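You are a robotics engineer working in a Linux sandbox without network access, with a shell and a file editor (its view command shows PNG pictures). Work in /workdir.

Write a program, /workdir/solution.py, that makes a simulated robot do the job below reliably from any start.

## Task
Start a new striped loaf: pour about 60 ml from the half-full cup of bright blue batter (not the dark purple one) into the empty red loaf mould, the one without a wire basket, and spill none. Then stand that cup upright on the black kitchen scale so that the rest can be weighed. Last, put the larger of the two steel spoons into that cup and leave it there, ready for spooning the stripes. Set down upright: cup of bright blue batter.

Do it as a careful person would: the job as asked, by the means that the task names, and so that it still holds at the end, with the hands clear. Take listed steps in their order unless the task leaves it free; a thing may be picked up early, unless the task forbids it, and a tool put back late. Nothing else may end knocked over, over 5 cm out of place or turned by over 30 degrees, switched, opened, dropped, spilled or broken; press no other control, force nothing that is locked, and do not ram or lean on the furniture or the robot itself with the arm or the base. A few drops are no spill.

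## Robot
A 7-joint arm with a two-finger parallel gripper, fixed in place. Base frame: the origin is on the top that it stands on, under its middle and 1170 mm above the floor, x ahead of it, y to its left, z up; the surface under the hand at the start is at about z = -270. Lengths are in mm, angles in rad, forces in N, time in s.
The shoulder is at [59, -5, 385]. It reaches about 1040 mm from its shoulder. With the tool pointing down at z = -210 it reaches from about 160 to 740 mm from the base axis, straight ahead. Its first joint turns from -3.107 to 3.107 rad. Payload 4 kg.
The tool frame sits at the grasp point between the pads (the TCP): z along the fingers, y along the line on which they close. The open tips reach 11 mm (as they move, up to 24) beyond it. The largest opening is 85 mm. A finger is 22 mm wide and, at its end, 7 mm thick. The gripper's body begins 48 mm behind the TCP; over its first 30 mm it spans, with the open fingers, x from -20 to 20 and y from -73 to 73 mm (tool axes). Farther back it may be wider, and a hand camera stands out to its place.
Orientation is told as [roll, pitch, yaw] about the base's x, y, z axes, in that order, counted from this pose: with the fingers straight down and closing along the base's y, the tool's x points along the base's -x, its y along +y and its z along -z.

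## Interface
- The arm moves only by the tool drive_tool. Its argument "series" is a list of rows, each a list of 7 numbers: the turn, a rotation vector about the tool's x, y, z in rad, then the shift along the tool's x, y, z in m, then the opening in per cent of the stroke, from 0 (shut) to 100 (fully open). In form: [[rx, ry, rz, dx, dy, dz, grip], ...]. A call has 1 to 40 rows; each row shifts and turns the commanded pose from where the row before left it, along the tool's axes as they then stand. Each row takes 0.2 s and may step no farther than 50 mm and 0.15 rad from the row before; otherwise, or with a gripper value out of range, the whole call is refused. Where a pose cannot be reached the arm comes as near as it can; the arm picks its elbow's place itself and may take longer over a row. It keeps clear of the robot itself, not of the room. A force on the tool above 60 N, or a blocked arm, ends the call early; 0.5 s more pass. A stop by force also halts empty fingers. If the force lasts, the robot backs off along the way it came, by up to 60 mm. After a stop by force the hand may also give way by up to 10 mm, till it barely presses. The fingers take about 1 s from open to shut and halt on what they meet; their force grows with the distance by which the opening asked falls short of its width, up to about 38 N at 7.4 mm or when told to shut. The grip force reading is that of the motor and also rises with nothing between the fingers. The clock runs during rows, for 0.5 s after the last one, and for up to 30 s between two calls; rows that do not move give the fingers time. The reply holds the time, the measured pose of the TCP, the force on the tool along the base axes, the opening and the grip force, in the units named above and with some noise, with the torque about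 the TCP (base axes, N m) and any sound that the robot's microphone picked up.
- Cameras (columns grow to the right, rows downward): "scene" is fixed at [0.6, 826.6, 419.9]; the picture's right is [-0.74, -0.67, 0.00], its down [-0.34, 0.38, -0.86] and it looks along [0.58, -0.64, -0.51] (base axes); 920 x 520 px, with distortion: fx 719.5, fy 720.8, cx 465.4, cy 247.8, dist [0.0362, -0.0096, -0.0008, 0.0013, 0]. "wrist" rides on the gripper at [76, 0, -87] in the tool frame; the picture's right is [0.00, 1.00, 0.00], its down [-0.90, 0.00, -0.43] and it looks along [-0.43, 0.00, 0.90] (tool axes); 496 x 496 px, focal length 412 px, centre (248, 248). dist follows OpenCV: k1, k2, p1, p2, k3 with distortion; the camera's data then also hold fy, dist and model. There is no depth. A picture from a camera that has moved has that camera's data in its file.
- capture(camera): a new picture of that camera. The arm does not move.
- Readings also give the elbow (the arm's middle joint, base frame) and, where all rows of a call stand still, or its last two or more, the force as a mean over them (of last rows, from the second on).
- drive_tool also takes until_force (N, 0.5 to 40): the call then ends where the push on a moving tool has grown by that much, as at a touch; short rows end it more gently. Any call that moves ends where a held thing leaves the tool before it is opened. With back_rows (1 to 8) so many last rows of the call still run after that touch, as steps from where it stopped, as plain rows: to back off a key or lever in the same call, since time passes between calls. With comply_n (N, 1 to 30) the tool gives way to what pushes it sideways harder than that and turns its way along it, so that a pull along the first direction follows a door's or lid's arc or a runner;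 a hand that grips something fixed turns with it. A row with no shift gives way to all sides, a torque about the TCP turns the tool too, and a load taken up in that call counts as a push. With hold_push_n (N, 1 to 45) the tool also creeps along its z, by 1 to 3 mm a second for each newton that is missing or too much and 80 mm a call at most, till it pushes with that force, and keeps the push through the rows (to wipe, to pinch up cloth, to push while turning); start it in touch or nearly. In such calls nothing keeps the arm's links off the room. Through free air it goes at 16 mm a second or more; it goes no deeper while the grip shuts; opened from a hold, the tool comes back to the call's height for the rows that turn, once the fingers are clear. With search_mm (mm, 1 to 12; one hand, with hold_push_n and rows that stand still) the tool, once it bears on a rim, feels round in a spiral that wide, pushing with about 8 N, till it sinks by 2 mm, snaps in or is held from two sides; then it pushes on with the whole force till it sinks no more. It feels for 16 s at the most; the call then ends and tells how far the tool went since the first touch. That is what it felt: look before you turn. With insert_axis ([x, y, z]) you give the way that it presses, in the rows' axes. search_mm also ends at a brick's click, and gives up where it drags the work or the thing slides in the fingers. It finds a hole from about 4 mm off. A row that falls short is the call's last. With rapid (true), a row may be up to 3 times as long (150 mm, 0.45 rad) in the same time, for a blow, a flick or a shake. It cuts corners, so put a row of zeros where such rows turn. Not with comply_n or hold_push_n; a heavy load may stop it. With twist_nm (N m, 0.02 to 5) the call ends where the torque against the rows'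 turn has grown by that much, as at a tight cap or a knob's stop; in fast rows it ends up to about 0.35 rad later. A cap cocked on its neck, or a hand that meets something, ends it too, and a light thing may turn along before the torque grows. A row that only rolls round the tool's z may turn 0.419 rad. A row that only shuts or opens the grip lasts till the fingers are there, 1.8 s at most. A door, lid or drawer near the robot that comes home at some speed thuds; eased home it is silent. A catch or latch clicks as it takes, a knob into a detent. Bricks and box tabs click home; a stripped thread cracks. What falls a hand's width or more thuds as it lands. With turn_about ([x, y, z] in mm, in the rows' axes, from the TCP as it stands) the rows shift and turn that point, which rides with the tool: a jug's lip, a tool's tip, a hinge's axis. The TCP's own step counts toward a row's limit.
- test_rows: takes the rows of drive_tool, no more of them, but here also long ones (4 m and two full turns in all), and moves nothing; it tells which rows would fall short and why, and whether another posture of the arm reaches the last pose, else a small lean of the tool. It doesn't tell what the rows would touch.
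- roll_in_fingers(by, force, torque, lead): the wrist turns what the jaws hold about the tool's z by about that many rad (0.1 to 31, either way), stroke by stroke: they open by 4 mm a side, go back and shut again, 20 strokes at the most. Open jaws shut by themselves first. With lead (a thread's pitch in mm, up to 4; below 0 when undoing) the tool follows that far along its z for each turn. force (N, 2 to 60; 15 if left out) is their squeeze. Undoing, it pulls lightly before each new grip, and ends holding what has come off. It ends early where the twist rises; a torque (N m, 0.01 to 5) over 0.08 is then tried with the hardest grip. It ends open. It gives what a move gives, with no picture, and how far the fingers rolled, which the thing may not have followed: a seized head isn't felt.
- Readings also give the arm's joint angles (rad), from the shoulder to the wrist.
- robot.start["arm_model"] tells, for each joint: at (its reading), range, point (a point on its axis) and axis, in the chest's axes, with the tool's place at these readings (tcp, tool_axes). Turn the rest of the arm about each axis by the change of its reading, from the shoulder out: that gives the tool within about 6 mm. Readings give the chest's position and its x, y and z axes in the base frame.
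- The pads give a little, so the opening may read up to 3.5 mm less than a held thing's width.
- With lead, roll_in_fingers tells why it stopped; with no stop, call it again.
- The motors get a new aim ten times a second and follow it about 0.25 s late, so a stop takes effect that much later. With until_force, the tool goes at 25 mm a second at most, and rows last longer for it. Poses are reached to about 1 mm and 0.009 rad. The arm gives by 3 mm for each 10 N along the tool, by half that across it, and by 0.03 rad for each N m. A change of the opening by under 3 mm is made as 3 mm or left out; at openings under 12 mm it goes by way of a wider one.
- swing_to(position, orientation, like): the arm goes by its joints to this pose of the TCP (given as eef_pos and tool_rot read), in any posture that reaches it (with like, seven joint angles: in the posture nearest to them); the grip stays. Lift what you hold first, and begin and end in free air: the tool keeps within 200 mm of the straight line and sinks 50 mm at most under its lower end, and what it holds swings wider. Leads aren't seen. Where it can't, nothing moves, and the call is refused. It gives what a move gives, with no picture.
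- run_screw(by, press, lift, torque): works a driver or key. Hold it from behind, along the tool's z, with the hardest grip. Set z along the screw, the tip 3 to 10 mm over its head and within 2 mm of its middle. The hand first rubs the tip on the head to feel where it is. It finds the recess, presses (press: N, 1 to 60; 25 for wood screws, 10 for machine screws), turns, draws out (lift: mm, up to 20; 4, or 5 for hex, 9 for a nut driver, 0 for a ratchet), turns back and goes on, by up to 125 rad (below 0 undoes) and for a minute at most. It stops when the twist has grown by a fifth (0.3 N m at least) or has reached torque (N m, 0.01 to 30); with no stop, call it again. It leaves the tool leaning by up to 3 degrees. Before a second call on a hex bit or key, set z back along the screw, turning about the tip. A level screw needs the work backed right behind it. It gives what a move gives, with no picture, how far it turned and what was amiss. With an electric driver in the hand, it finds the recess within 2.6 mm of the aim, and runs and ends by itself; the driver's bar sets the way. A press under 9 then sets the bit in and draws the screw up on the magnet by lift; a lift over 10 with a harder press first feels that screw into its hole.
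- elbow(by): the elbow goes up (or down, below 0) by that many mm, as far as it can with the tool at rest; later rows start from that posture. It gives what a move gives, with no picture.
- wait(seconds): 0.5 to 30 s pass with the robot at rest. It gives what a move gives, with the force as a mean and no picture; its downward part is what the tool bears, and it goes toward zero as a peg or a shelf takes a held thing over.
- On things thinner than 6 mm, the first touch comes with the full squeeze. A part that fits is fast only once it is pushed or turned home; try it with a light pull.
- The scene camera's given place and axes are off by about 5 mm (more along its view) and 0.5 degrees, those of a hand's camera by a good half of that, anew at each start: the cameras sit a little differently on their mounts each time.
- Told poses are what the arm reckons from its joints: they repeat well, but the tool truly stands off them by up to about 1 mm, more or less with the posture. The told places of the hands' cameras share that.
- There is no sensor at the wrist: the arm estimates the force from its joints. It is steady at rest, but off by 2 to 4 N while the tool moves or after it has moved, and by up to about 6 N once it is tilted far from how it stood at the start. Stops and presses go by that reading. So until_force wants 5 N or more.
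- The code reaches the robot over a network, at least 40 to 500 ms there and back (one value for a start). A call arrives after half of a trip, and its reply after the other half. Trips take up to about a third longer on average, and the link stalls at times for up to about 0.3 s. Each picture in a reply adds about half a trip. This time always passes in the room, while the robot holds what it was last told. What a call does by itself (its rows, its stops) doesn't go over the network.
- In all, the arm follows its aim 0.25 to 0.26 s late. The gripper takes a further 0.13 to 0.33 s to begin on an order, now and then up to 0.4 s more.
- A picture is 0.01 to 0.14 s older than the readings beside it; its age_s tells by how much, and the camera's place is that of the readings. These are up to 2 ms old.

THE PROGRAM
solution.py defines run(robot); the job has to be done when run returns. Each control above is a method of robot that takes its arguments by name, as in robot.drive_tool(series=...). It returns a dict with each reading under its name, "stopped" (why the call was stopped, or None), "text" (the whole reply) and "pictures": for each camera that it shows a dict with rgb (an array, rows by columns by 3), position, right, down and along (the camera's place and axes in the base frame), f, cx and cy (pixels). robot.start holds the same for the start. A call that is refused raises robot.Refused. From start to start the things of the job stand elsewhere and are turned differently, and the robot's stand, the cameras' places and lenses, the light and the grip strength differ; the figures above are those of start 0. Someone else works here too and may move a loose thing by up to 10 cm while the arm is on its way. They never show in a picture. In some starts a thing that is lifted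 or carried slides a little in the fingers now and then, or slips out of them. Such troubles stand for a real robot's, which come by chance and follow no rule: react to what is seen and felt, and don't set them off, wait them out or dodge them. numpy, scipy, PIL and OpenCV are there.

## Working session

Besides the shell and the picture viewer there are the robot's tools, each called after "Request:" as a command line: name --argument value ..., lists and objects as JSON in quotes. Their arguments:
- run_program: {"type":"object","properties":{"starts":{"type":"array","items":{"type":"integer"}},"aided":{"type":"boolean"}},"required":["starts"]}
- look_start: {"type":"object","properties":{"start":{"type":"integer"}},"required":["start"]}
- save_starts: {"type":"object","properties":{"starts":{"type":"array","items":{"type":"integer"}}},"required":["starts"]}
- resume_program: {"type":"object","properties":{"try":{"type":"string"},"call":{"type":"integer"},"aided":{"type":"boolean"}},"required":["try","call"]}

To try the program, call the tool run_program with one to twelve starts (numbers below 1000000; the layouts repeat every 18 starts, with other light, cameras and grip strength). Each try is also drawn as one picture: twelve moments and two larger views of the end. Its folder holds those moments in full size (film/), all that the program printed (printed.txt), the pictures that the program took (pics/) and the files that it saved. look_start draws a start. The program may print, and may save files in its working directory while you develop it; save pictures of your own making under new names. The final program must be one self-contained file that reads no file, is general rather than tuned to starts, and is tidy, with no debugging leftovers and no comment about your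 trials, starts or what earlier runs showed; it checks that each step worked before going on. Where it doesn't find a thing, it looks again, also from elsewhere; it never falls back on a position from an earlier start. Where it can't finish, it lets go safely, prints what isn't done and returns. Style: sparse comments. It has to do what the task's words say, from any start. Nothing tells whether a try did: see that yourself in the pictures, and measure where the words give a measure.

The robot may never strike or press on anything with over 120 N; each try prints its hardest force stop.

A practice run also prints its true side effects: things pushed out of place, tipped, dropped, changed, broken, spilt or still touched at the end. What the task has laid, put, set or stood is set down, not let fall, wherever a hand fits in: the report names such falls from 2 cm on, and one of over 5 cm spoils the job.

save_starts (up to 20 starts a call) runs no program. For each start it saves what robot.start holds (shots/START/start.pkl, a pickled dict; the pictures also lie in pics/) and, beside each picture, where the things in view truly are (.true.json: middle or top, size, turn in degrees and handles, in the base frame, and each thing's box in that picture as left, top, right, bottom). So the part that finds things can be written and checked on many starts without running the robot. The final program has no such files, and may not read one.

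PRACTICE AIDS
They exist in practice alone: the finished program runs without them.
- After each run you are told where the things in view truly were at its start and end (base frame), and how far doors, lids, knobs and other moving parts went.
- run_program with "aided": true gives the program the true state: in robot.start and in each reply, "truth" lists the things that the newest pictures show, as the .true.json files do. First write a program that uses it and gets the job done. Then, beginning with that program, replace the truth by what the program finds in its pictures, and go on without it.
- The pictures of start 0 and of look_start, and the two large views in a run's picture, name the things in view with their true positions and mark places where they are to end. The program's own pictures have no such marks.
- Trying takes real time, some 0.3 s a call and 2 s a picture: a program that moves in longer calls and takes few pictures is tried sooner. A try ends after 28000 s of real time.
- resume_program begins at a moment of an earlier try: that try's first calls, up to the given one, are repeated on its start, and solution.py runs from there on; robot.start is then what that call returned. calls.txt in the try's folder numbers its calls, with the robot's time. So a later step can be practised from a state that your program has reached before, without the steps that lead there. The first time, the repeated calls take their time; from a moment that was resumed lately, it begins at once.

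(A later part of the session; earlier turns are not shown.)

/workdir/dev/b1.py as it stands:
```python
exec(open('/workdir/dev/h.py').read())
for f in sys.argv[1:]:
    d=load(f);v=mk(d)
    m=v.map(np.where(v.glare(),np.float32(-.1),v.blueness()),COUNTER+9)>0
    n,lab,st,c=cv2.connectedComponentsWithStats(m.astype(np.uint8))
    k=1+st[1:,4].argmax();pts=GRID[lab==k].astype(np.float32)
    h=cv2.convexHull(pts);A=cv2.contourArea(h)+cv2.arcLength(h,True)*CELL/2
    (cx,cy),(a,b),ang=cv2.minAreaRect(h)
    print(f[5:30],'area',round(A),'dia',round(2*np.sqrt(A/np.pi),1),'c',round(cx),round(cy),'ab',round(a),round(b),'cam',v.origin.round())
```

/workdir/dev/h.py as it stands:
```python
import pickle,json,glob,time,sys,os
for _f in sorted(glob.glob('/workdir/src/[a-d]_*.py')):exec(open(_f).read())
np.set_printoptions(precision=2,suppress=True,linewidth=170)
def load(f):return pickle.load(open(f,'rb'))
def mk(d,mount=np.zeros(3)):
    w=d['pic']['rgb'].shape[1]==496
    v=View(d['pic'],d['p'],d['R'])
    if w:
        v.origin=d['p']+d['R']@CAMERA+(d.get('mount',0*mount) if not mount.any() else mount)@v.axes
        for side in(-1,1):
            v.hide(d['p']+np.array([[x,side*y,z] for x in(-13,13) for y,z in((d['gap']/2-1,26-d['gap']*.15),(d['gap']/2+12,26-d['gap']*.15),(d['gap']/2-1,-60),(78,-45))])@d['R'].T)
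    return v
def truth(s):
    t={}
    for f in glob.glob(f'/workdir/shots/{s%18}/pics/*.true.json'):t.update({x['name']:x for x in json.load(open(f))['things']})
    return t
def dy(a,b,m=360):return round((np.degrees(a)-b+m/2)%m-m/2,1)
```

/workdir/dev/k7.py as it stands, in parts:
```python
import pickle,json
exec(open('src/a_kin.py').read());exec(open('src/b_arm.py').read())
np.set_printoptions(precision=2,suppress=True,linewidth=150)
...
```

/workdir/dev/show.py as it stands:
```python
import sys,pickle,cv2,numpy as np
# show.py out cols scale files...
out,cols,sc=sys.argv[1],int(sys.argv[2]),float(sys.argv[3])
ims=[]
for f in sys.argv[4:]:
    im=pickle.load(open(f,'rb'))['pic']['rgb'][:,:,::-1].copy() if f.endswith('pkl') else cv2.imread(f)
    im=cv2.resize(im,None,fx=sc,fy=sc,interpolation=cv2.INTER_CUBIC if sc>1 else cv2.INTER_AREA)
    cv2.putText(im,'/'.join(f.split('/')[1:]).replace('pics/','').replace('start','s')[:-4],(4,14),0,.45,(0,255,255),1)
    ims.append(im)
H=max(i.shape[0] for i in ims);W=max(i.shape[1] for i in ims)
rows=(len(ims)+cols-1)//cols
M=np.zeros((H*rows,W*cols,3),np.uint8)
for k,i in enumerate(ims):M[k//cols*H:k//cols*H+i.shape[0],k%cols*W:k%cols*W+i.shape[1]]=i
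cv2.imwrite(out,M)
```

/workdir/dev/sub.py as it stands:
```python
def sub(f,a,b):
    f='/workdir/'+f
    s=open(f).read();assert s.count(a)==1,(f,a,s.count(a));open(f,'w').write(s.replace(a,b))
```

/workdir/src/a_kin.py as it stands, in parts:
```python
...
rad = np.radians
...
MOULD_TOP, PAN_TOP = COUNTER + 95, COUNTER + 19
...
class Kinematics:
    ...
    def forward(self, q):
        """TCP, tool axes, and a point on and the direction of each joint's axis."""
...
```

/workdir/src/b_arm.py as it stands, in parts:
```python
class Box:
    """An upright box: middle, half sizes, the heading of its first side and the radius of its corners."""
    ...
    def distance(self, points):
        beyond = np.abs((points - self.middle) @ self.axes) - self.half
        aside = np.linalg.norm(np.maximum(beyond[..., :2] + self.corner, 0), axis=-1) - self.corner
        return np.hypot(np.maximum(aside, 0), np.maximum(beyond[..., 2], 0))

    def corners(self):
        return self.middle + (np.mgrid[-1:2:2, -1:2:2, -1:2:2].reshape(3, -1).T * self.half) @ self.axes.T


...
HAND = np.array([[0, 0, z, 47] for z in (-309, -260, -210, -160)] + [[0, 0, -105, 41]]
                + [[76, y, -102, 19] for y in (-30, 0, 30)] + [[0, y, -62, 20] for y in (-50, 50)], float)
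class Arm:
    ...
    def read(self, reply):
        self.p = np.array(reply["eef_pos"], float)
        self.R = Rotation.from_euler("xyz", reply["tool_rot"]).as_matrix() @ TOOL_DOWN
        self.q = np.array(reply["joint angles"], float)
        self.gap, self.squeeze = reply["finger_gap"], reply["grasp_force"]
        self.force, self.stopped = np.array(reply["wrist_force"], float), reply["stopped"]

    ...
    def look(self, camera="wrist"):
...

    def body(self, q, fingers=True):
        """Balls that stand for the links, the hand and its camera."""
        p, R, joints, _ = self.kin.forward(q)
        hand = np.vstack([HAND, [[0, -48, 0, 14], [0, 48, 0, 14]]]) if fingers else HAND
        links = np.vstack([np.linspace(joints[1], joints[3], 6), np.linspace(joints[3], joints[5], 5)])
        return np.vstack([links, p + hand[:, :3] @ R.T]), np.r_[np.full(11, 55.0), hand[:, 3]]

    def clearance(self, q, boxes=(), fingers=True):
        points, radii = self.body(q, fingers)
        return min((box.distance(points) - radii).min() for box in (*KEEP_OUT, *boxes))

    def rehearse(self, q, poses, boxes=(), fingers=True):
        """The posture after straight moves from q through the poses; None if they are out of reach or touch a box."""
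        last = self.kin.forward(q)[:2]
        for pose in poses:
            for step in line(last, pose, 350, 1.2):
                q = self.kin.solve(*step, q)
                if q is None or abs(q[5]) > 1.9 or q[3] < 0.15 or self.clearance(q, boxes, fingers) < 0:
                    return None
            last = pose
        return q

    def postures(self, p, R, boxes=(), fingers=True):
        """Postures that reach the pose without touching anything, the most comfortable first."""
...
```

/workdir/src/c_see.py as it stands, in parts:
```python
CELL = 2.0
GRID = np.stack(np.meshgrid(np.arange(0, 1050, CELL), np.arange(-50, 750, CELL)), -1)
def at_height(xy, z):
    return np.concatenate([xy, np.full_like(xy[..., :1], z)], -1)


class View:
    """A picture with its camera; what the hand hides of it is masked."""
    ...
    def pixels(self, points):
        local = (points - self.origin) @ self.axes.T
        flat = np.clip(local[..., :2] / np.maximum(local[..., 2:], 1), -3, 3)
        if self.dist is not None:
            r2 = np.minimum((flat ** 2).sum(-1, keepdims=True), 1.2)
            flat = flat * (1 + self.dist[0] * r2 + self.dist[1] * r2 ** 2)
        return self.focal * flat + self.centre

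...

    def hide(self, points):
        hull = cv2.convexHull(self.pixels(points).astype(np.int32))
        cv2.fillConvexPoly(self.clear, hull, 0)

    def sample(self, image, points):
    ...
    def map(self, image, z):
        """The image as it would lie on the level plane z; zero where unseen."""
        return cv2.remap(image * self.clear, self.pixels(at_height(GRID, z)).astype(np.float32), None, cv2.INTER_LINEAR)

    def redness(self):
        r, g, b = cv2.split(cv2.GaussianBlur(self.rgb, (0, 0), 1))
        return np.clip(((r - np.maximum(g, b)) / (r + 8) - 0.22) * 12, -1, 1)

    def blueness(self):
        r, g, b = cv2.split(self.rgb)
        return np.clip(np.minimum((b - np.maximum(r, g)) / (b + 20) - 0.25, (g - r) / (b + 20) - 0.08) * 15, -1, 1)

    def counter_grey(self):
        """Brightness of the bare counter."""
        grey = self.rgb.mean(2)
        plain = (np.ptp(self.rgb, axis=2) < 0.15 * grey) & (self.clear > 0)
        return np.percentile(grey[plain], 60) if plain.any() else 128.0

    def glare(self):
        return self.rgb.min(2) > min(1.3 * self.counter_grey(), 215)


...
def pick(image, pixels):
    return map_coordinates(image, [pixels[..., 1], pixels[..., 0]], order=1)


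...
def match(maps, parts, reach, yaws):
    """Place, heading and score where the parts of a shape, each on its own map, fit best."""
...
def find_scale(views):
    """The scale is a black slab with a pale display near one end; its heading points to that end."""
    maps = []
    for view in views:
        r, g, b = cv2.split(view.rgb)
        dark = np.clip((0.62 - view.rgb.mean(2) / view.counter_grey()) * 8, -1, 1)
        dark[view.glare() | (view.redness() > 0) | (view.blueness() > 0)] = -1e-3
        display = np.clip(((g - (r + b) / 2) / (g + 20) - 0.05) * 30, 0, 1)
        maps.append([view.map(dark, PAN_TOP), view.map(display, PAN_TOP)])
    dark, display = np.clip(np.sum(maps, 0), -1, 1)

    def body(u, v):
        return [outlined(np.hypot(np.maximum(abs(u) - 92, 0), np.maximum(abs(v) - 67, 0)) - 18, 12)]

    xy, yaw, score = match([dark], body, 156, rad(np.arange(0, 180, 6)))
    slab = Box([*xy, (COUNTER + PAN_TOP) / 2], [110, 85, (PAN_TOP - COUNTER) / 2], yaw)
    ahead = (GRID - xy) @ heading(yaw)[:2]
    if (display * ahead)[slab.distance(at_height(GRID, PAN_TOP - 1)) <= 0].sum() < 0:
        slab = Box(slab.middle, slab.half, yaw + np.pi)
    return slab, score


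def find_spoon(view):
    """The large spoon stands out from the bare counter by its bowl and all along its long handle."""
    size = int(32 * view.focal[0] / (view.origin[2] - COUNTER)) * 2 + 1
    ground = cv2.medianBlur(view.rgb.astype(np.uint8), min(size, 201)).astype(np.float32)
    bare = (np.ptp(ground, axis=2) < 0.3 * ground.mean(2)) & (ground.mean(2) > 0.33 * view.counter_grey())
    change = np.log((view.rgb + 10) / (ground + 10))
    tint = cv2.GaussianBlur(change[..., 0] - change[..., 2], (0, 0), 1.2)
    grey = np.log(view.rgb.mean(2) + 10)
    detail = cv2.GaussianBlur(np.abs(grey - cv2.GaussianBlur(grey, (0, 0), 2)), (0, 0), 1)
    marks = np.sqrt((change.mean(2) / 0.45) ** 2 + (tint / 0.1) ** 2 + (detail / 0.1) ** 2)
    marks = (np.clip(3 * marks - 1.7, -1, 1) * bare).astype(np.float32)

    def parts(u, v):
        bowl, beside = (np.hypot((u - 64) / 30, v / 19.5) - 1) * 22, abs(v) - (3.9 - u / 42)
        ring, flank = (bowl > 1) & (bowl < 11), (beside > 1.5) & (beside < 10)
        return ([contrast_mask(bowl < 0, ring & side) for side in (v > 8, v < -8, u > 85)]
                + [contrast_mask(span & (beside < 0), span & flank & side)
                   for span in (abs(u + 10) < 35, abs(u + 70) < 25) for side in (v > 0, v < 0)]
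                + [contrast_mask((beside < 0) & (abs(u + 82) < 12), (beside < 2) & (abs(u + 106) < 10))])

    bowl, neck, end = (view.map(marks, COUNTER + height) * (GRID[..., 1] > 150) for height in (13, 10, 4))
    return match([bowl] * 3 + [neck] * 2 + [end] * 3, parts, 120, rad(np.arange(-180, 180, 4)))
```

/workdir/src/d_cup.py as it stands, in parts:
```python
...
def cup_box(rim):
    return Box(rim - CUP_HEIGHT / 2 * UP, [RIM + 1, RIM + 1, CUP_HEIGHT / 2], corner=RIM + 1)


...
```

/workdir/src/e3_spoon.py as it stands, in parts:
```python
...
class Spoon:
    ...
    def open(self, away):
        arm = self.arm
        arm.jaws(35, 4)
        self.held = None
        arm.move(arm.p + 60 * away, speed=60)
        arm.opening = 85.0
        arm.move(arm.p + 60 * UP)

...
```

View /tmp/m.png

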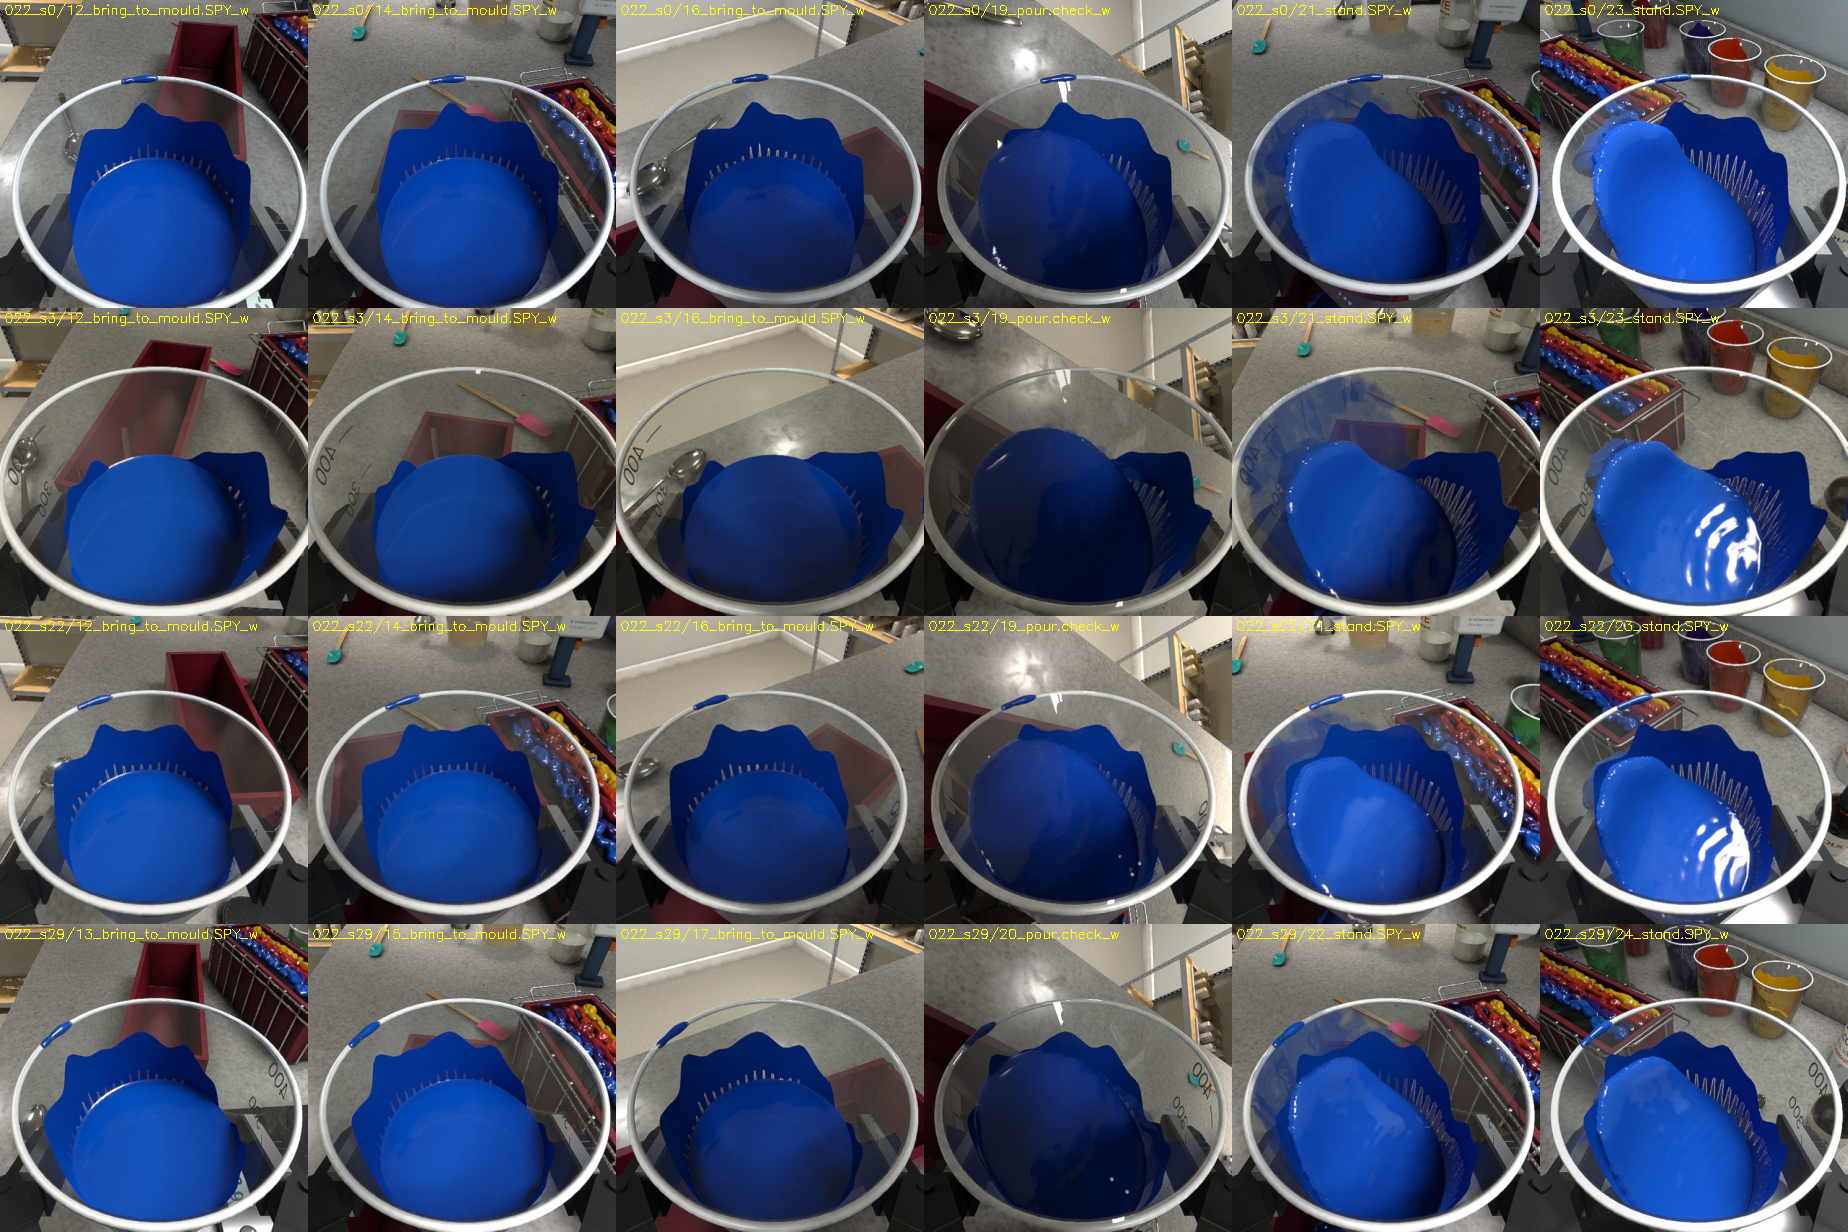

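View /tmp/m2.png

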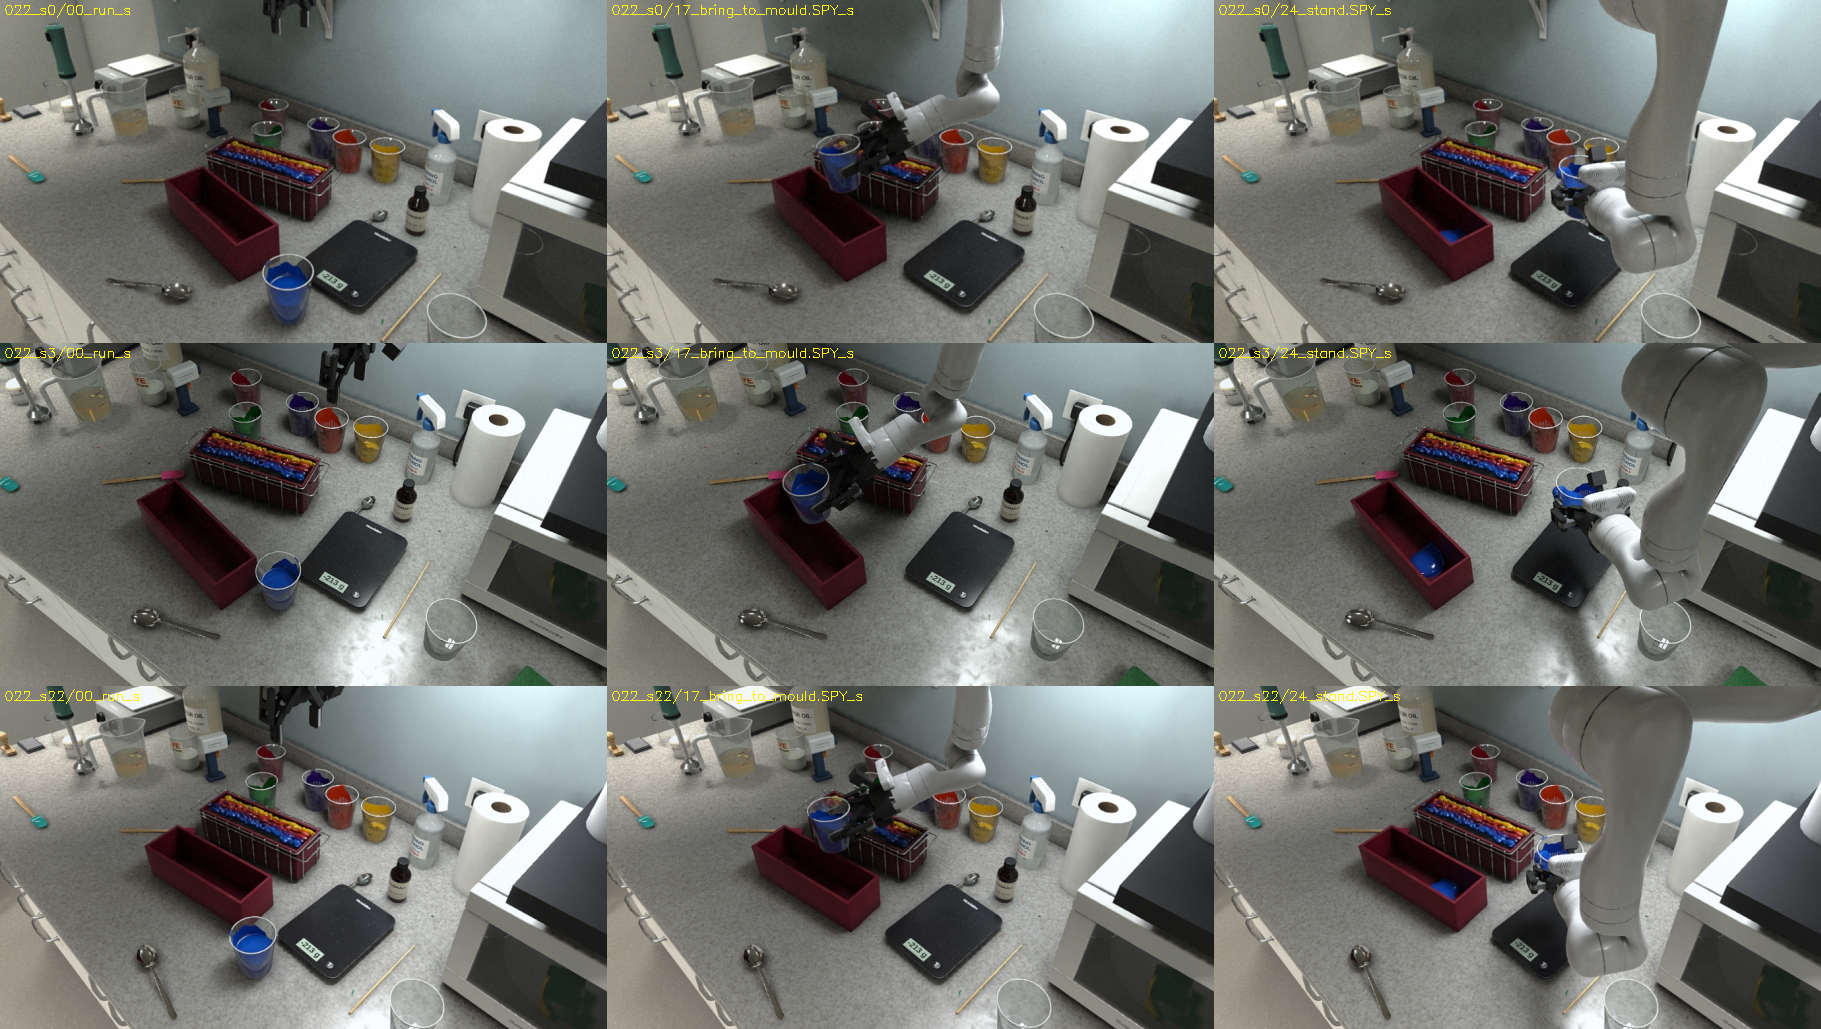

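```bash
cd /workdir
cat > dev/hh.py <<'E'
import pickle,json,glob,time,sys,os
for _f in sorted(glob.glob('/workdir/src/*.py')):exec(open(_f).read())
np.set_printoptions(precision=2,suppress=True,linewidth=170)
def note(*a):pass
def load(f):return pickle.load(open(f,'rb'))
def truth(s):
    t={}
    for f in glob.glob(f'/workdir/shots/{s%18}/pics/*.true.json'):t.update({x['name']:x for x in json.load(open(f))['things']})
    return t
def dy(a,b,m=360):return round((np.degrees(a)-b+m/2)%m-m/2,1)
class Fake:
    def __init__(s,n):s.start=load(f'/workdir/shots/{n%18}/start.pkl')
    def capture(s,camera):return {'pictures':{camera:s.pic}}
def view(f,n):
    r=Fake(n);a=Arm(r)
    if f is None:r.pic=r.start['pictures']['scene']
    else:
        d=load(f);r.pic=d['pic'];a.p,a.R,a.q,a.gap,a.mount=d['p'],d['R'],d['q'],d['gap'],d['mount']
    return a.look('scene' if r.pic['rgb'].shape[1]!=496 else 'wrist')
E
cat > dev/m1.py <<'E'
exec(open('/workdir/dev/hh.py').read())
from multiprocessing import Pool
def one(a):
    s,f=a;v=view(f,s);t=truth(s);out=f'{s:3d} {(f or "start").split("/")[-1][:12]:13s}'
    for fn,name,m in((find_mould,'empty loaf mould',180),(find_scale,'kitchen scale',360)):
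        b,sc=fn([v]);x=t[name]
        out+=f' | {str((b.middle[:2]-x["centre"][:2]).round()):14s} {dy(b.yaw,x["yaw"]-90*(m==360),m):7.1f} {sc:.2f}'
    return out+f' cam {v.origin.round()}'
jobs=[(s,None) for s in range(18)]+[(s,f) for k in(2,3,4) for s in(0,3,10,20,22,24,26,29,30,34) for f in sorted(glob.glob(f'runs/022_start{s}/*SPY_s.pkl'))[k:k+1]]
print('\n'.join(Pool(4).map(one,jobs)))
E
nproc; time python3 dev/m1.py
```

```text
2multiprocessing.pool.RemoteTraceback: 
"""
Traceback (most recent call last):
  File "/workdir/dev/m1.py", line 6, in one
    b,sc=fn([v]);x=t[name]
                   ~^^^^^^
KeyError: 'kitchen scale'
"""

The above exception was the direct cause of the following exception:

Traceback (most recent call last):
  File "/workdir/dev/m1.py", line 10, in <module>
    print('\n'.join(Pool(4).map(one,jobs)))
                    ~~~~~~~~~~~^^^^^^^^^^
KeyError: 'kitchen scale'

real	0m14.884s
user	0m24.354s
sys	0m1.124s
```

```bash
cd /workdir && python3 - <<'E'
import glob,json
for s in range(18):
    t={}
    for f in glob.glob(f'/workdir/shots/{s}/pics/*.true.json'):t.update({x['name']:x for x in json.load(open(f))['things']})
    print(s,{k:(t[k].get('centre') or t[k].get('top'),t[k].get('yaw')) for k in t if k in('kitchen scale','kitchen scale pan','empty loaf mould')})
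E
```

```text
0 {'empty loaf mould': ([711.0, 326.0, -222.0], 172.0), 'kitchen scale pan': ([420.0, 182.0, -251.0], 180.0)}
1 {'empty loaf mould': ([700.0, 420.0, -222.0], 180.0), 'kitchen scale pan': ([370.0, 232.0, -251.0], 180.0)}
2 {'empty loaf mould': ([746.0, 334.0, -222.0], 171.0), 'kitchen scale pan': ([420.0, 182.0, -251.0], 180.0)}
3 {'empty loaf mould': ([719.0, 382.0, -222.0], -13.0), 'kitchen scale pan': ([420.0, 182.0, -251.0], 180.0), 'kitchen scale': ([420.0, 200.0, -260.0], 180.0)}
4 {'empty loaf mould': ([723.0, 317.0, -222.0], 8.0), 'kitchen scale pan': ([420.0, 182.0, -251.0], 180.0)}
5 {'empty loaf mould': ([750.0, 370.0, -222.0], 180.0), 'kitchen scale pan': ([420.0, 182.0, -251.0], 180.0), 'kitchen scale': ([420.0, 200.0, -260.0], 180.0)}
6 {'empty loaf mould': ([750.0, 370.0, -222.0], 180.0), 'kitchen scale pan': ([420.0, 182.0, -251.0], 180.0)}
7 {'empty loaf mould': ([688.0, 372.0, -222.0], -5.0), 'kitchen scale pan': ([370.0, 182.0, -251.0], 180.0)}
8 {'empty loaf mould': ([700.0, 420.0, -222.0], 180.0), 'kitchen scale pan': ([370.0, 232.0, -251.0], 180.0)}
9 {'empty loaf mould': ([750.0, 420.0, -222.0], 180.0), 'kitchen scale pan': ([420.0, 232.0, -251.0], 180.0), 'kitchen scale': ([420.0, 250.0, -260.0], 180.0)}
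10 {'empty loaf mould': ([733.0, 296.0, -222.0], -1.0), 'kitchen scale pan': ([420.0, 182.0, -251.0], 180.0), 'kitchen scale': ([420.0, 200.0, -260.0], 180.0)}
11 {'empty loaf mould': ([630.0, 331.0, -222.0], 171.0), 'kitchen scale pan': ([370.0, 182.0, -251.0], 180.0), 'kitchen scale': ([370.0, 200.0, -260.0], 180.0)}
12 {'empty loaf mould': ([723.0, 378.0, -222.0], -17.0), 'kitchen scale pan': ([420.0, 182.0, -251.0], 180.0), 'kitchen scale': ([420.0, 200.0, -260.0], 180.0)}
13 {'empty loaf mould': ([747.0, 318.0, -222.0], -8.0), 'kitchen scale pan': ([420.0, 182.0, -251.0], 180.0), 'kitchen scale': ([420.0, 200.0, -260.0], 180.0)}
14 {'empty loaf mould': ([750.0, 370.0, -222.0], 180.0), 'kitchen scale pan': ([420.0, 182.0, -251.0], 180.0)}
15 {'empty loaf mould': ([717.0, 359.0, -222.0], 178.0), 'kitchen scale pan': ([420.0, 182.0, -251.0], 180.0), 'kitchen scale': ([420.0, 200.0, -260.0], 180.0)}
16 {'empty loaf mould': ([684.0, 347.0, -222.0], 14.0), 'kitchen scale pan': ([370.0, 182.0, -251.0], 180.0)}
17 {'empty loaf mould': ([684.0, 357.0, -222.0], -179.0), 'kitchen scale pan': ([370.0, 182.0, -251.0], 180.0), 'kitchen scale': ([370.0, 200.0, -260.0], 180.0)}
```

```bash
cd /workdir && cat >> dev/hh.py <<'E'
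_t0=truth
def truth(s):
    t=_t0(s);P=t['kitchen scale pan']['top'];t['kitchen scale']={'centre':[P[0],P[1]+18,-260],'yaw':180};return t
E
sed -i 's/Pool(4)/Pool(2)/' dev/m1.py; time python3 dev/m1.py
```

```text
  0 start         | [5. 0.]            0.5 0.70 | [ -6. -30.]       90.0 0.57 cam [  1. 827. 420.]
  1 start         | [-8. -6.]          0.0 0.92 | [10. -4.]         -1.5 0.47 cam [1022.   35.  610.]
  2 start         | [0. 6.]            0.0 0.71 | [0. 0.]            0.0 0.69 cam [268. 899. 550.]
  3 start         | [-9. -2.]         -0.5 0.89 | [-6.  2.]         -1.5 0.63 cam [149. 768. 611.]
  4 start         | [ 3. -1.]         -0.5 0.81 | [4. 4.]           -1.5 0.59 cam [213. 704. 677.]
  5 start         | [  2. -14.]       -1.5 0.91 | [ 0. -6.]          1.5 0.64 cam [-15. 465. 606.]
  6 start         | [-2.  6.]         -1.5 0.84 | [-2. -6.]          0.0 0.65 cam [512. 878. 657.]
  7 start         | [ 0. -2.]          0.5 0.80 | [  4. -30.]      -90.0 0.60 cam [1027.  819.  501.]
  8 start         | [ 2. -2.]          0.0 0.85 | [-2.  4.]          1.5 0.66 cam [-83. 508. 578.]
  9 start         | [-8. -2.]          1.5 0.80 | [-350. -204.]      6.0 0.63 cam [ 72. 913. 472.]
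 10 start         | [31. -6.]         -0.5 0.55 | [ 16. -40.]      -90.0 0.58 cam [-32. 683. 483.]
 11 start         | [16.  7.]          0.0 0.68 | [  8. -20.]      -90.0 0.59 cam [945. 732. 475.]
 12 start         | [-5.  0.]          0.5 0.69 | [-4. 30.]         90.0 0.61 cam [1278.  324.  396.]
 13 start         | [1. 0.]            0.5 0.71 | [  6. -30.]      -90.0 0.59 cam [1108.  391.  669.]
 14 start         | [6. 8.]            1.5 0.80 | [8. 8.]            0.0 0.72 cam [400. 904. 545.]
 15 start         | [-5.  9.]          0.5 0.70 | [-8. 28.]          1.5 0.65 cam [ 212. 1004.  435.]
 16 start         | [-2.  7.]         -0.5 0.91 | [-6.  8.]          1.5 0.59 cam [-84. 602. 559.]
 17 start         | [0. 3.]            0.5 0.81 | [-4.  8.]          1.5 0.62 cam [ 17. 722. 511.]
  0 17_bring_to_  | [3. 0.]            0.5 0.77 | [ -6. -30.]       90.0 0.57 cam [  1. 827. 420.]
  3 17_bring_to_  | [-9.  0.]          1.0 0.76 | [-6.  4.]         -1.5 0.67 cam [149. 768. 611.]
 10 18_bring_to_  | [19. -6.]         -0.5 0.62 | [ 16. -40.]      -90.0 0.59 cam [-32. 683. 483.]
 20 17_bring_to_  | [ 2. -4.]          0.0 0.54 | [148. 130.]      139.5 0.26 cam [1215.  134.  524.]
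 22 17_bring_to_  | [-7. 17.]         -0.5 0.81 | [-344. -146.]     90.0 0.65 cam [ 14. 717. 535.]
 24 17_bring_to_  | [ 6. -6.]          0.0 0.33 | [336.  82.]      144.0 0.32 cam [1251.  306.  494.]
 26 17_bring_to_  | [2. 0.]           -1.5 0.80 | [ -6. -28.]      -90.0 0.57 cam [835. 965. 484.]
 29 18_bring_to_  | [ 34. -13.]        1.5 0.51 | [-18. -16.]        0.0 0.36 cam [1102.  -36.  401.]
 30 17_bring_to_  | [-13.  -4.]        0.5 0.70 | [-14.   2.]        1.5 0.62 cam [ 11. 622. 560.]
 34 17_bring_to_  | [10.  3.]         -0.5 0.73 | [ 6. 22.]          0.0 0.68 cam [106. 877. 503.]
  0 22_stand.SPY  | [3. 0.]            0.5 0.64 | [-4. 18.]          0.0 0.59 cam [  1. 827. 420.]
  3 22_stand.SPY  | [-9.  0.]          1.0 0.39 | [-386. -160.]     90.0 0.53 cam [149. 768. 611.]
 10 23_stand.SPY  | [47. -2.]         -3.5 0.51 | [ 16. -40.]      -90.0 0.58 cam [-32. 683. 483.]
 20 22_stand.SPY  | [ 40. -10.]       -1.5 0.34 | [ -2. -32.]      -97.5 0.60 cam [1215.  134.  524.]
 22 22_stand.SPY  | [-7. 19.]         -0.5 0.58 | [-344. -146.]     90.0 0.65 cam [ 14. 717. 535.]
 24 22_stand.SPY  | [ 6. -6.]          0.0 0.31 | [  0. -30.]      -90.0 0.57 cam [1251.  306.  494.]
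 26 22_stand.SPY  | [4. 0.]           -1.5 0.69 | [ 4. 46.]         90.0 0.53 cam [835. 965. 484.]
 29 23_stand.SPY  | [106. -23.]        1.5 0.28 | [-18. -14.]        1.5 0.54 cam [1102.  -36.  401.]
 30 22_stand.SPY  | [ 93. -56.]      -37.0 0.22 | [-14.   2.]        1.5 0.66 cam [ 11. 622. 560.]
 34 22_stand.SPY  | [10.  5.]         -0.5 0.71 | [ 4. 22.]          0.0 0.57 cam [106. 877. 503.]
  0 24_stand.SPY  | [3. 0.]            0.5 0.60 | [ 0. 28.]          7.5 0.53 cam [  1. 827. 420.]
  3 24_stand.SPY  | [-9. -2.]         -0.5 0.57 | [-6. 22.]          3.0 0.57 cam [149. 768. 611.]
 10 25_stand.SPY  | [49.  0.]         -5.0 0.50 | [-312. -178.]     91.5 0.53 cam [-32. 683. 483.]
 20 24_stand.SPY  | [ 2. -4.]          0.0 0.58 | [ 6. -4.]          0.0 0.63 cam [1215.  134.  524.]
 22 24_stand.SPY  | [-7. 17.]         -0.5 0.56 | [-344. -148.]     90.0 0.65 cam [ 14. 717. 535.]
 24 24_stand.SPY  | [ 4. -6.]          0.0 0.46 | [18. 30.]         85.5 0.56 cam [1251.  306.  494.]
 26 24_stand.SPY  | [4. 0.]           -1.5 0.71 | [ 24. -28.]      -90.0 0.55 cam [835. 965. 484.]
 29 25_stand.SPY  | [-6. -7.]          1.5 0.58 | [-22. -12.]       -1.5 0.51 cam [1102.  -36.  401.]
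 30 24_stand.SPY  | [-13.  -4.]        0.5 0.56 | [-350. -148.]     90.0 0.48 cam [ 11. 622. 560.]
 34 24_stand.SPY  | [10.  3.]         -0.5 0.70 | [ 6. 26.]          1.5 0.63 cam [106. 877. 503.]
real	0m20.840s
user	0m38.690s
sys	0m1.533s
```

```bash
cd /workdir && python3 dev/show.py /tmp/m.png 5 0.75 runs/022_start*/*AFTER_POUR_w.pkl; python3 dev/b1.py runs/022_start*/*AFTER_POUR_w.pkl
```

```text
022_start0/27_work.AFTER_ area 5263 dia 81.9 c 665 331 ab 80 77 cam [563. 351.  99.]
022_start10/28_work.AFTER area 9416 dia 109.5 c 754 96 ab 280 40 cam [582. 303. 103.]
022_start20/27_work.AFTER area 5489 dia 83.6 c 703 344 ab 79 83 cam [597. 358. 102.]
022_start22/27_work.AFTER area 10529 dia 115.8 c 765 104 ab 302 38 cam [575. 293. 103.]
022_start24/27_work.AFTER area 5087 dia 80.5 c 702 373 ab 82 76 cam [597. 373. 102.]
022_start26/27_work.AFTER area 5403 dia 82.9 c 653 417 ab 79 83 cam [549. 425. 104.]
022_start29/28_work.AFTER area 5593 dia 84.4 c 594 336 ab 75 91 cam [485. 357. 101.]
022_start3/27_work.AFTER_ area 4621 dia 76.7 c 680 388 ab 68 81 cam [570. 420.  94.]
022_start30/27_work.AFTER area 4147 dia 72.7 c 677 392 ab 68 71 cam [582. 423. 104.]
022_start34/27_work.AFTER area 3707 dia 68.7 c 640 336 ab 67 64 cam [540. 313. 100.]
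```

View /tmp/m.png

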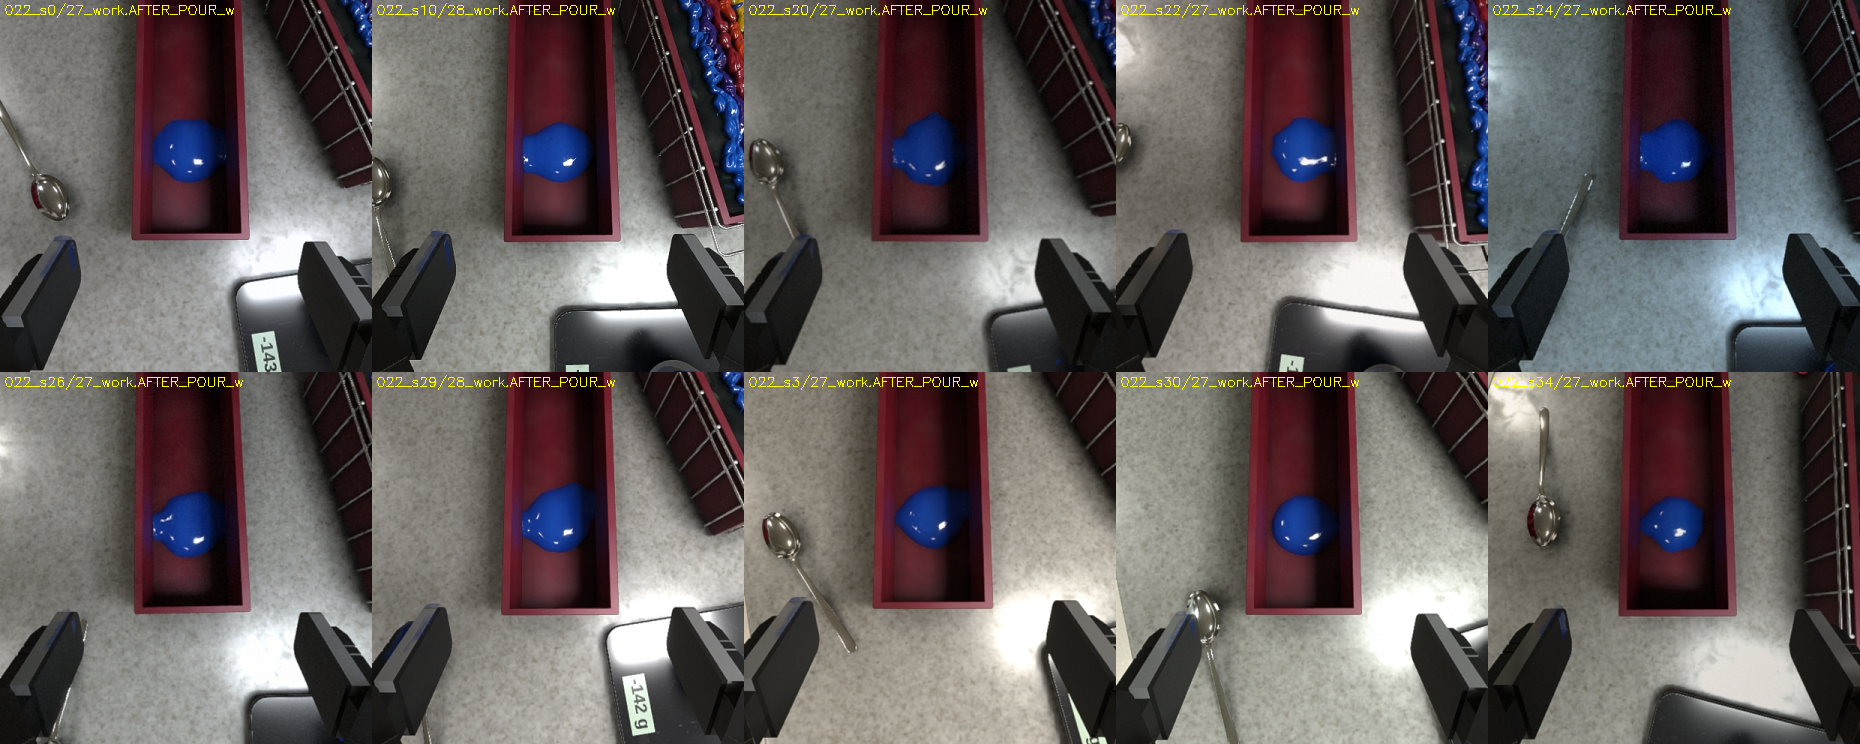

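```bash
cd /workdir && cp -r src old/src_022 && cat dev/sub.py && python3 - <<'E'
exec(open('dev/sub.py').read())
# arm: fingers by opening
f='src/b_arm.py'
sub(f,'''    def body(self, q, fingers=True):
        """Balls that stand for the links, the hand and its camera."""
        p, R, joints, _ = self.kin.forward(q)
        hand = np.vstack([HAND, [[0, -48, 0, 14], [0, 48, 0, 14]]]) if fingers else HAND
''','''    def body(self, q, opening=85):
        """Balls that stand for the links, the hand, its camera and its fingers."""
        p, R, joints, _ = self.kin.forward(q)
        hand = np.vstack([HAND, [[0, side * (opening / 2 + out), z, 14]
                                 for side in (-1, 1) for out, z in ((5, 0), (15, -28))]])
''')
s=open(f).read().replace('fingers=True','opening=85').replace('q, fingers)','q, opening)').replace('boxes, fingers)','boxes, opening)')
s=s.replace('def postures(self, p, R, boxes=(), opening=85)','def postures(self, p, R, boxes=())').replace('self.clearance(q, boxes, opening) > 3','self.clearance(q, boxes) > 3')
open(f,'w').write(s)
f='src/c_see.py'
sub(f,'''    def hide(self, points):
        hull = cv2.convexHull(self.pixels(points).astype(np.int32))
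        cv2.fillConvexPoly(self.clear, hull, 0)
''','''    def silhouette(self, points):
        hull = cv2.convexHull(self.pixels(points).astype(np.int32))
        return cv2.fillConvexPoly(np.zeros_like(self.clear), hull, 1)

    def hide(self, points):
        self.clear *= 1 - self.silhouette(points)
''')
sub(f,'''    def counter_grey(self):''','''    def darkness(self):
        dark = np.clip((0.62 - self.rgb.mean(2) / self.counter_grey()) * 8, -1, 1)
        return np.where(self.glare() | (self.redness() > 0) | (self.blueness() > 0), -1e-3, dark).astype(np.float32)

    def counter_grey(self):''')
sub(f,'''        dark = np.clip((0.62 - view.rgb.mean(2) / view.counter_grey()) * 8, -1, 1)
        dark[view.glare() | (view.redness() > 0) | (view.blueness() > 0)] = -1e-3
''','')
sub(f,"view.map(dark, PAN_TOP), ","view.map(view.darkness(), PAN_TOP), ")
sub(f,'''def find_spoon(view):''','''def trace(box, tint, before, after):
    """Where a tinted box stands now, by two pictures of the fixed camera; the same box unless its place is bared."""
    z = box.middle[2]
    old, new = (view.map(tint(view), z) for view in (before, after))
    shape = before.map(before.silhouette(box.corners()), z) > 0.5
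    body = (shape & (old > 0.5)).astype(np.float32)
    bared = (body * (new < -0.5)).sum() / (body.sum() + 1)
    evidence = new * (shape | (old < 0)) * (box.distance(at_height(GRID, z)) < 190)

    def parts(u, v):
        cells = (box.middle[:2] + np.stack([u, v], -1) @ box.axes[:2, :2].T - GRID[0, 0]) / CELL
        return [pick(body, cells) / body.sum()]

    xy, yaw, score = match([evidence], parts, 230, box.yaw + rad(np.arange(-18, 19, 6)))
    return bared, xy - box.middle[:2], np.degrees(yaw-box.yaw), 2*score, (body * evidence).sum() / body.sum()


def find_spoon(view):''')
E
grep -n "fingers\|opening" src/b_arm.py
cat > dev/m2.py <<'E'
exec(open('/workdir/dev/hh.py').read())
from multiprocessing import Pool
def boxes(s):
    t=truth(s);m=t['empty loaf mould'];k=t['kitchen scale']
    return Box([*m['centre'][:2],-222.5],[154,52,47.5],rad(m['yaw'])),Box([*k['centre'][:2],-260.5],[110,85,9.5],rad(90))
def one(a):
    s,f=a;v=view(f,s);b=view(f'runs/022_start{s}/00_run_s.pkl',s);d=load(f)
    v.hide(cup_box(d['p']+d['R']@[40,1,-9]).corners())
    out=f'{s:3d} {f.split("/")[-1][:12]:13s}'
    for box,tint in zip(boxes(s),(View.redness,View.darkness)):
        bared,sh,yaw,sc,sc0=trace(box,tint,b,v)
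        out+=f' | {bared:.3f} {str(sh.round()):14s} {yaw:6.1f} {sc:.2f} {sc0:.2f}'
    return out
if __name__=='__main__':
  jobs=[(s,f) for k in(2,4) for s in(0,3,10,20,22,24,26,29,30,34) for f in sorted(glob.glob(f'runs/022_start{s}/*SPY_s.pkl'))[k:k+1]]
  print('\n'.join(Pool(2).map(one,jobs)))
E
time python3 dev/m2.py
```

```text
def sub(f,a,b):
    f='/workdir/'+f
    s=open(f).read();assert s.count(a)==1,(f,a,s.count(a));open(f,'w').write(s.replace(a,b))
39:        self.opening, self.mount = 85.0, np.zeros(3)
52:            step = np.r_[R.T @ turn_between(R, R_next), R.T @ (p_next - p) / 1000, self.opening / 0.85]
73:    def jaws(self, opening, rows=2):
74:        self.opening = float(np.clip(opening, 0, 85))
97:    def body(self, q, opening=85):
98:        """Balls that stand for the links, the hand, its camera and its fingers."""
100:        hand = np.vstack([HAND, [[0, side * (opening / 2 + out), z, 14]
105:    def clearance(self, q, boxes=(), opening=85):
106:        points, radii = self.body(q, opening)
109:    def rehearse(self, q, poses, boxes=(), opening=85):
115:                if q is None or abs(q[5]) > 1.9 or q[3] < 0.15 or self.clearance(q, boxes, opening) < 0:
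  0 17_bring_to_  | 0.000 [-1.  0.]         0.0 0.88 0.88 | 0.000 [0. 0.]           0.0 0.99 0.99
  3 17_bring_to_  | 0.000 [-1.  0.]         0.0 0.76 0.76 | 0.000 [0. 0.]           0.0 0.99 0.99
 10 18_bring_to_  | 0.000 [-1.  0.]         0.0 0.86 0.87 | 0.000 [0. 0.]           0.0 0.99 0.99
 20 17_bring_to_  | 0.001 [0. 0.]           0.0 0.49 0.49 | 0.000 [14.  0.]         0.0 0.22 0.21
 22 17_bring_to_  | 0.001 [-1.  1.]         0.0 0.94 0.94 | 0.000 [0. 0.]           0.0 1.00 1.00
 24 17_bring_to_  | 0.138 [0. 0.]           0.0 0.26 0.26 | 0.001 [274.  60.]       6.0 0.14 0.12
 26 17_bring_to_  | 0.000 [0. 0.]           0.0 0.92 0.92 | 0.000 [0. 0.]           0.0 0.99 0.99
 29 18_bring_to_  | 0.003 [ 0. -1.]         0.0 0.54 0.54 | 0.000 [0. 0.]           0.0 0.81 0.81
 30 17_bring_to_  | 0.000 [-1.  0.]         0.0 0.63 0.63 | 0.000 [0. 0.]           0.0 1.00 1.00
 34 17_bring_to_  | 0.000 [ 0. -1.]         0.0 0.96 0.96 | 0.000 [0. 0.]           0.0 1.00 1.00
  0 24_stand.SPY  | 0.033 [-1.  0.]         0.0 0.92 0.92 | 0.000 [0. 2.]           0.0 0.76 0.76
  3 24_stand.SPY  | 0.137 [-1.  0.]         0.0 0.70 0.71 | 0.000 [0. 2.]           0.0 0.63 0.63
 10 25_stand.SPY  | 0.074 [-1.  0.]         0.0 0.83 0.83 | 0.000 [0. 0.]           0.0 0.33 0.33
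 20 24_stand.SPY  | 0.148 [0. 0.]           0.0 0.67 0.67 | 0.000 [0. 0.]           0.0 0.99 0.99
 22 24_stand.SPY  | 0.076 [-1.  1.]         0.0 0.81 0.82 | 0.000 [0. 0.]           0.0 0.49 0.49
 24 24_stand.SPY  | 0.202 [0. 0.]           0.0 0.49 0.49 | 0.000 [0. 0.]           0.0 0.99 0.99
 26 24_stand.SPY  | 0.033 [0. 0.]           0.0 0.92 0.92 | 0.000 [0. 0.]           0.0 0.97 0.97
 29 25_stand.SPY  | 0.076 [ 0. -1.]         0.0 0.83 0.84 | 0.000 [0. 0.]           0.0 0.99 0.99
 30 24_stand.SPY  | 0.125 [1. 0.]           0.0 0.74 0.74 | 0.000 [272. 258.]      13.5 0.04 0.00
 34 24_stand.SPY  | 0.000 [ 0. -1.]         0.0 0.99 0.99 | 0.000 [0. 6.]           0.0 0.77 0.76
real	0m10.978s
user	0m13.582s
sys	0m0.911s
```

```bash
cd /workdir && cat > dev/m3.py <<'E'
exec(open('/workdir/dev/hh.py').read())
ims=[]
for s,k in((24,2),(30,4),(20,2),(10,4)):
    f=sorted(glob.glob(f'runs/022_start{s}/*SPY_s.pkl'))[k];v=view(f,s);d=load(f)
    v.hide(cup_box(d['p']+d['R']@[40,1,-9]).corners())
    im=v.rgb.copy();im[...,1]+=60*(1-v.clear);ims.append(im.clip(0,255).astype(np.uint8)[...,::-1])
cv2.imwrite('/tmp/m.png',np.vstack([np.hstack(ims[:2]),np.hstack(ims[2:])]))
E
python3 dev/m3.py
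```

```text
(no output)
```

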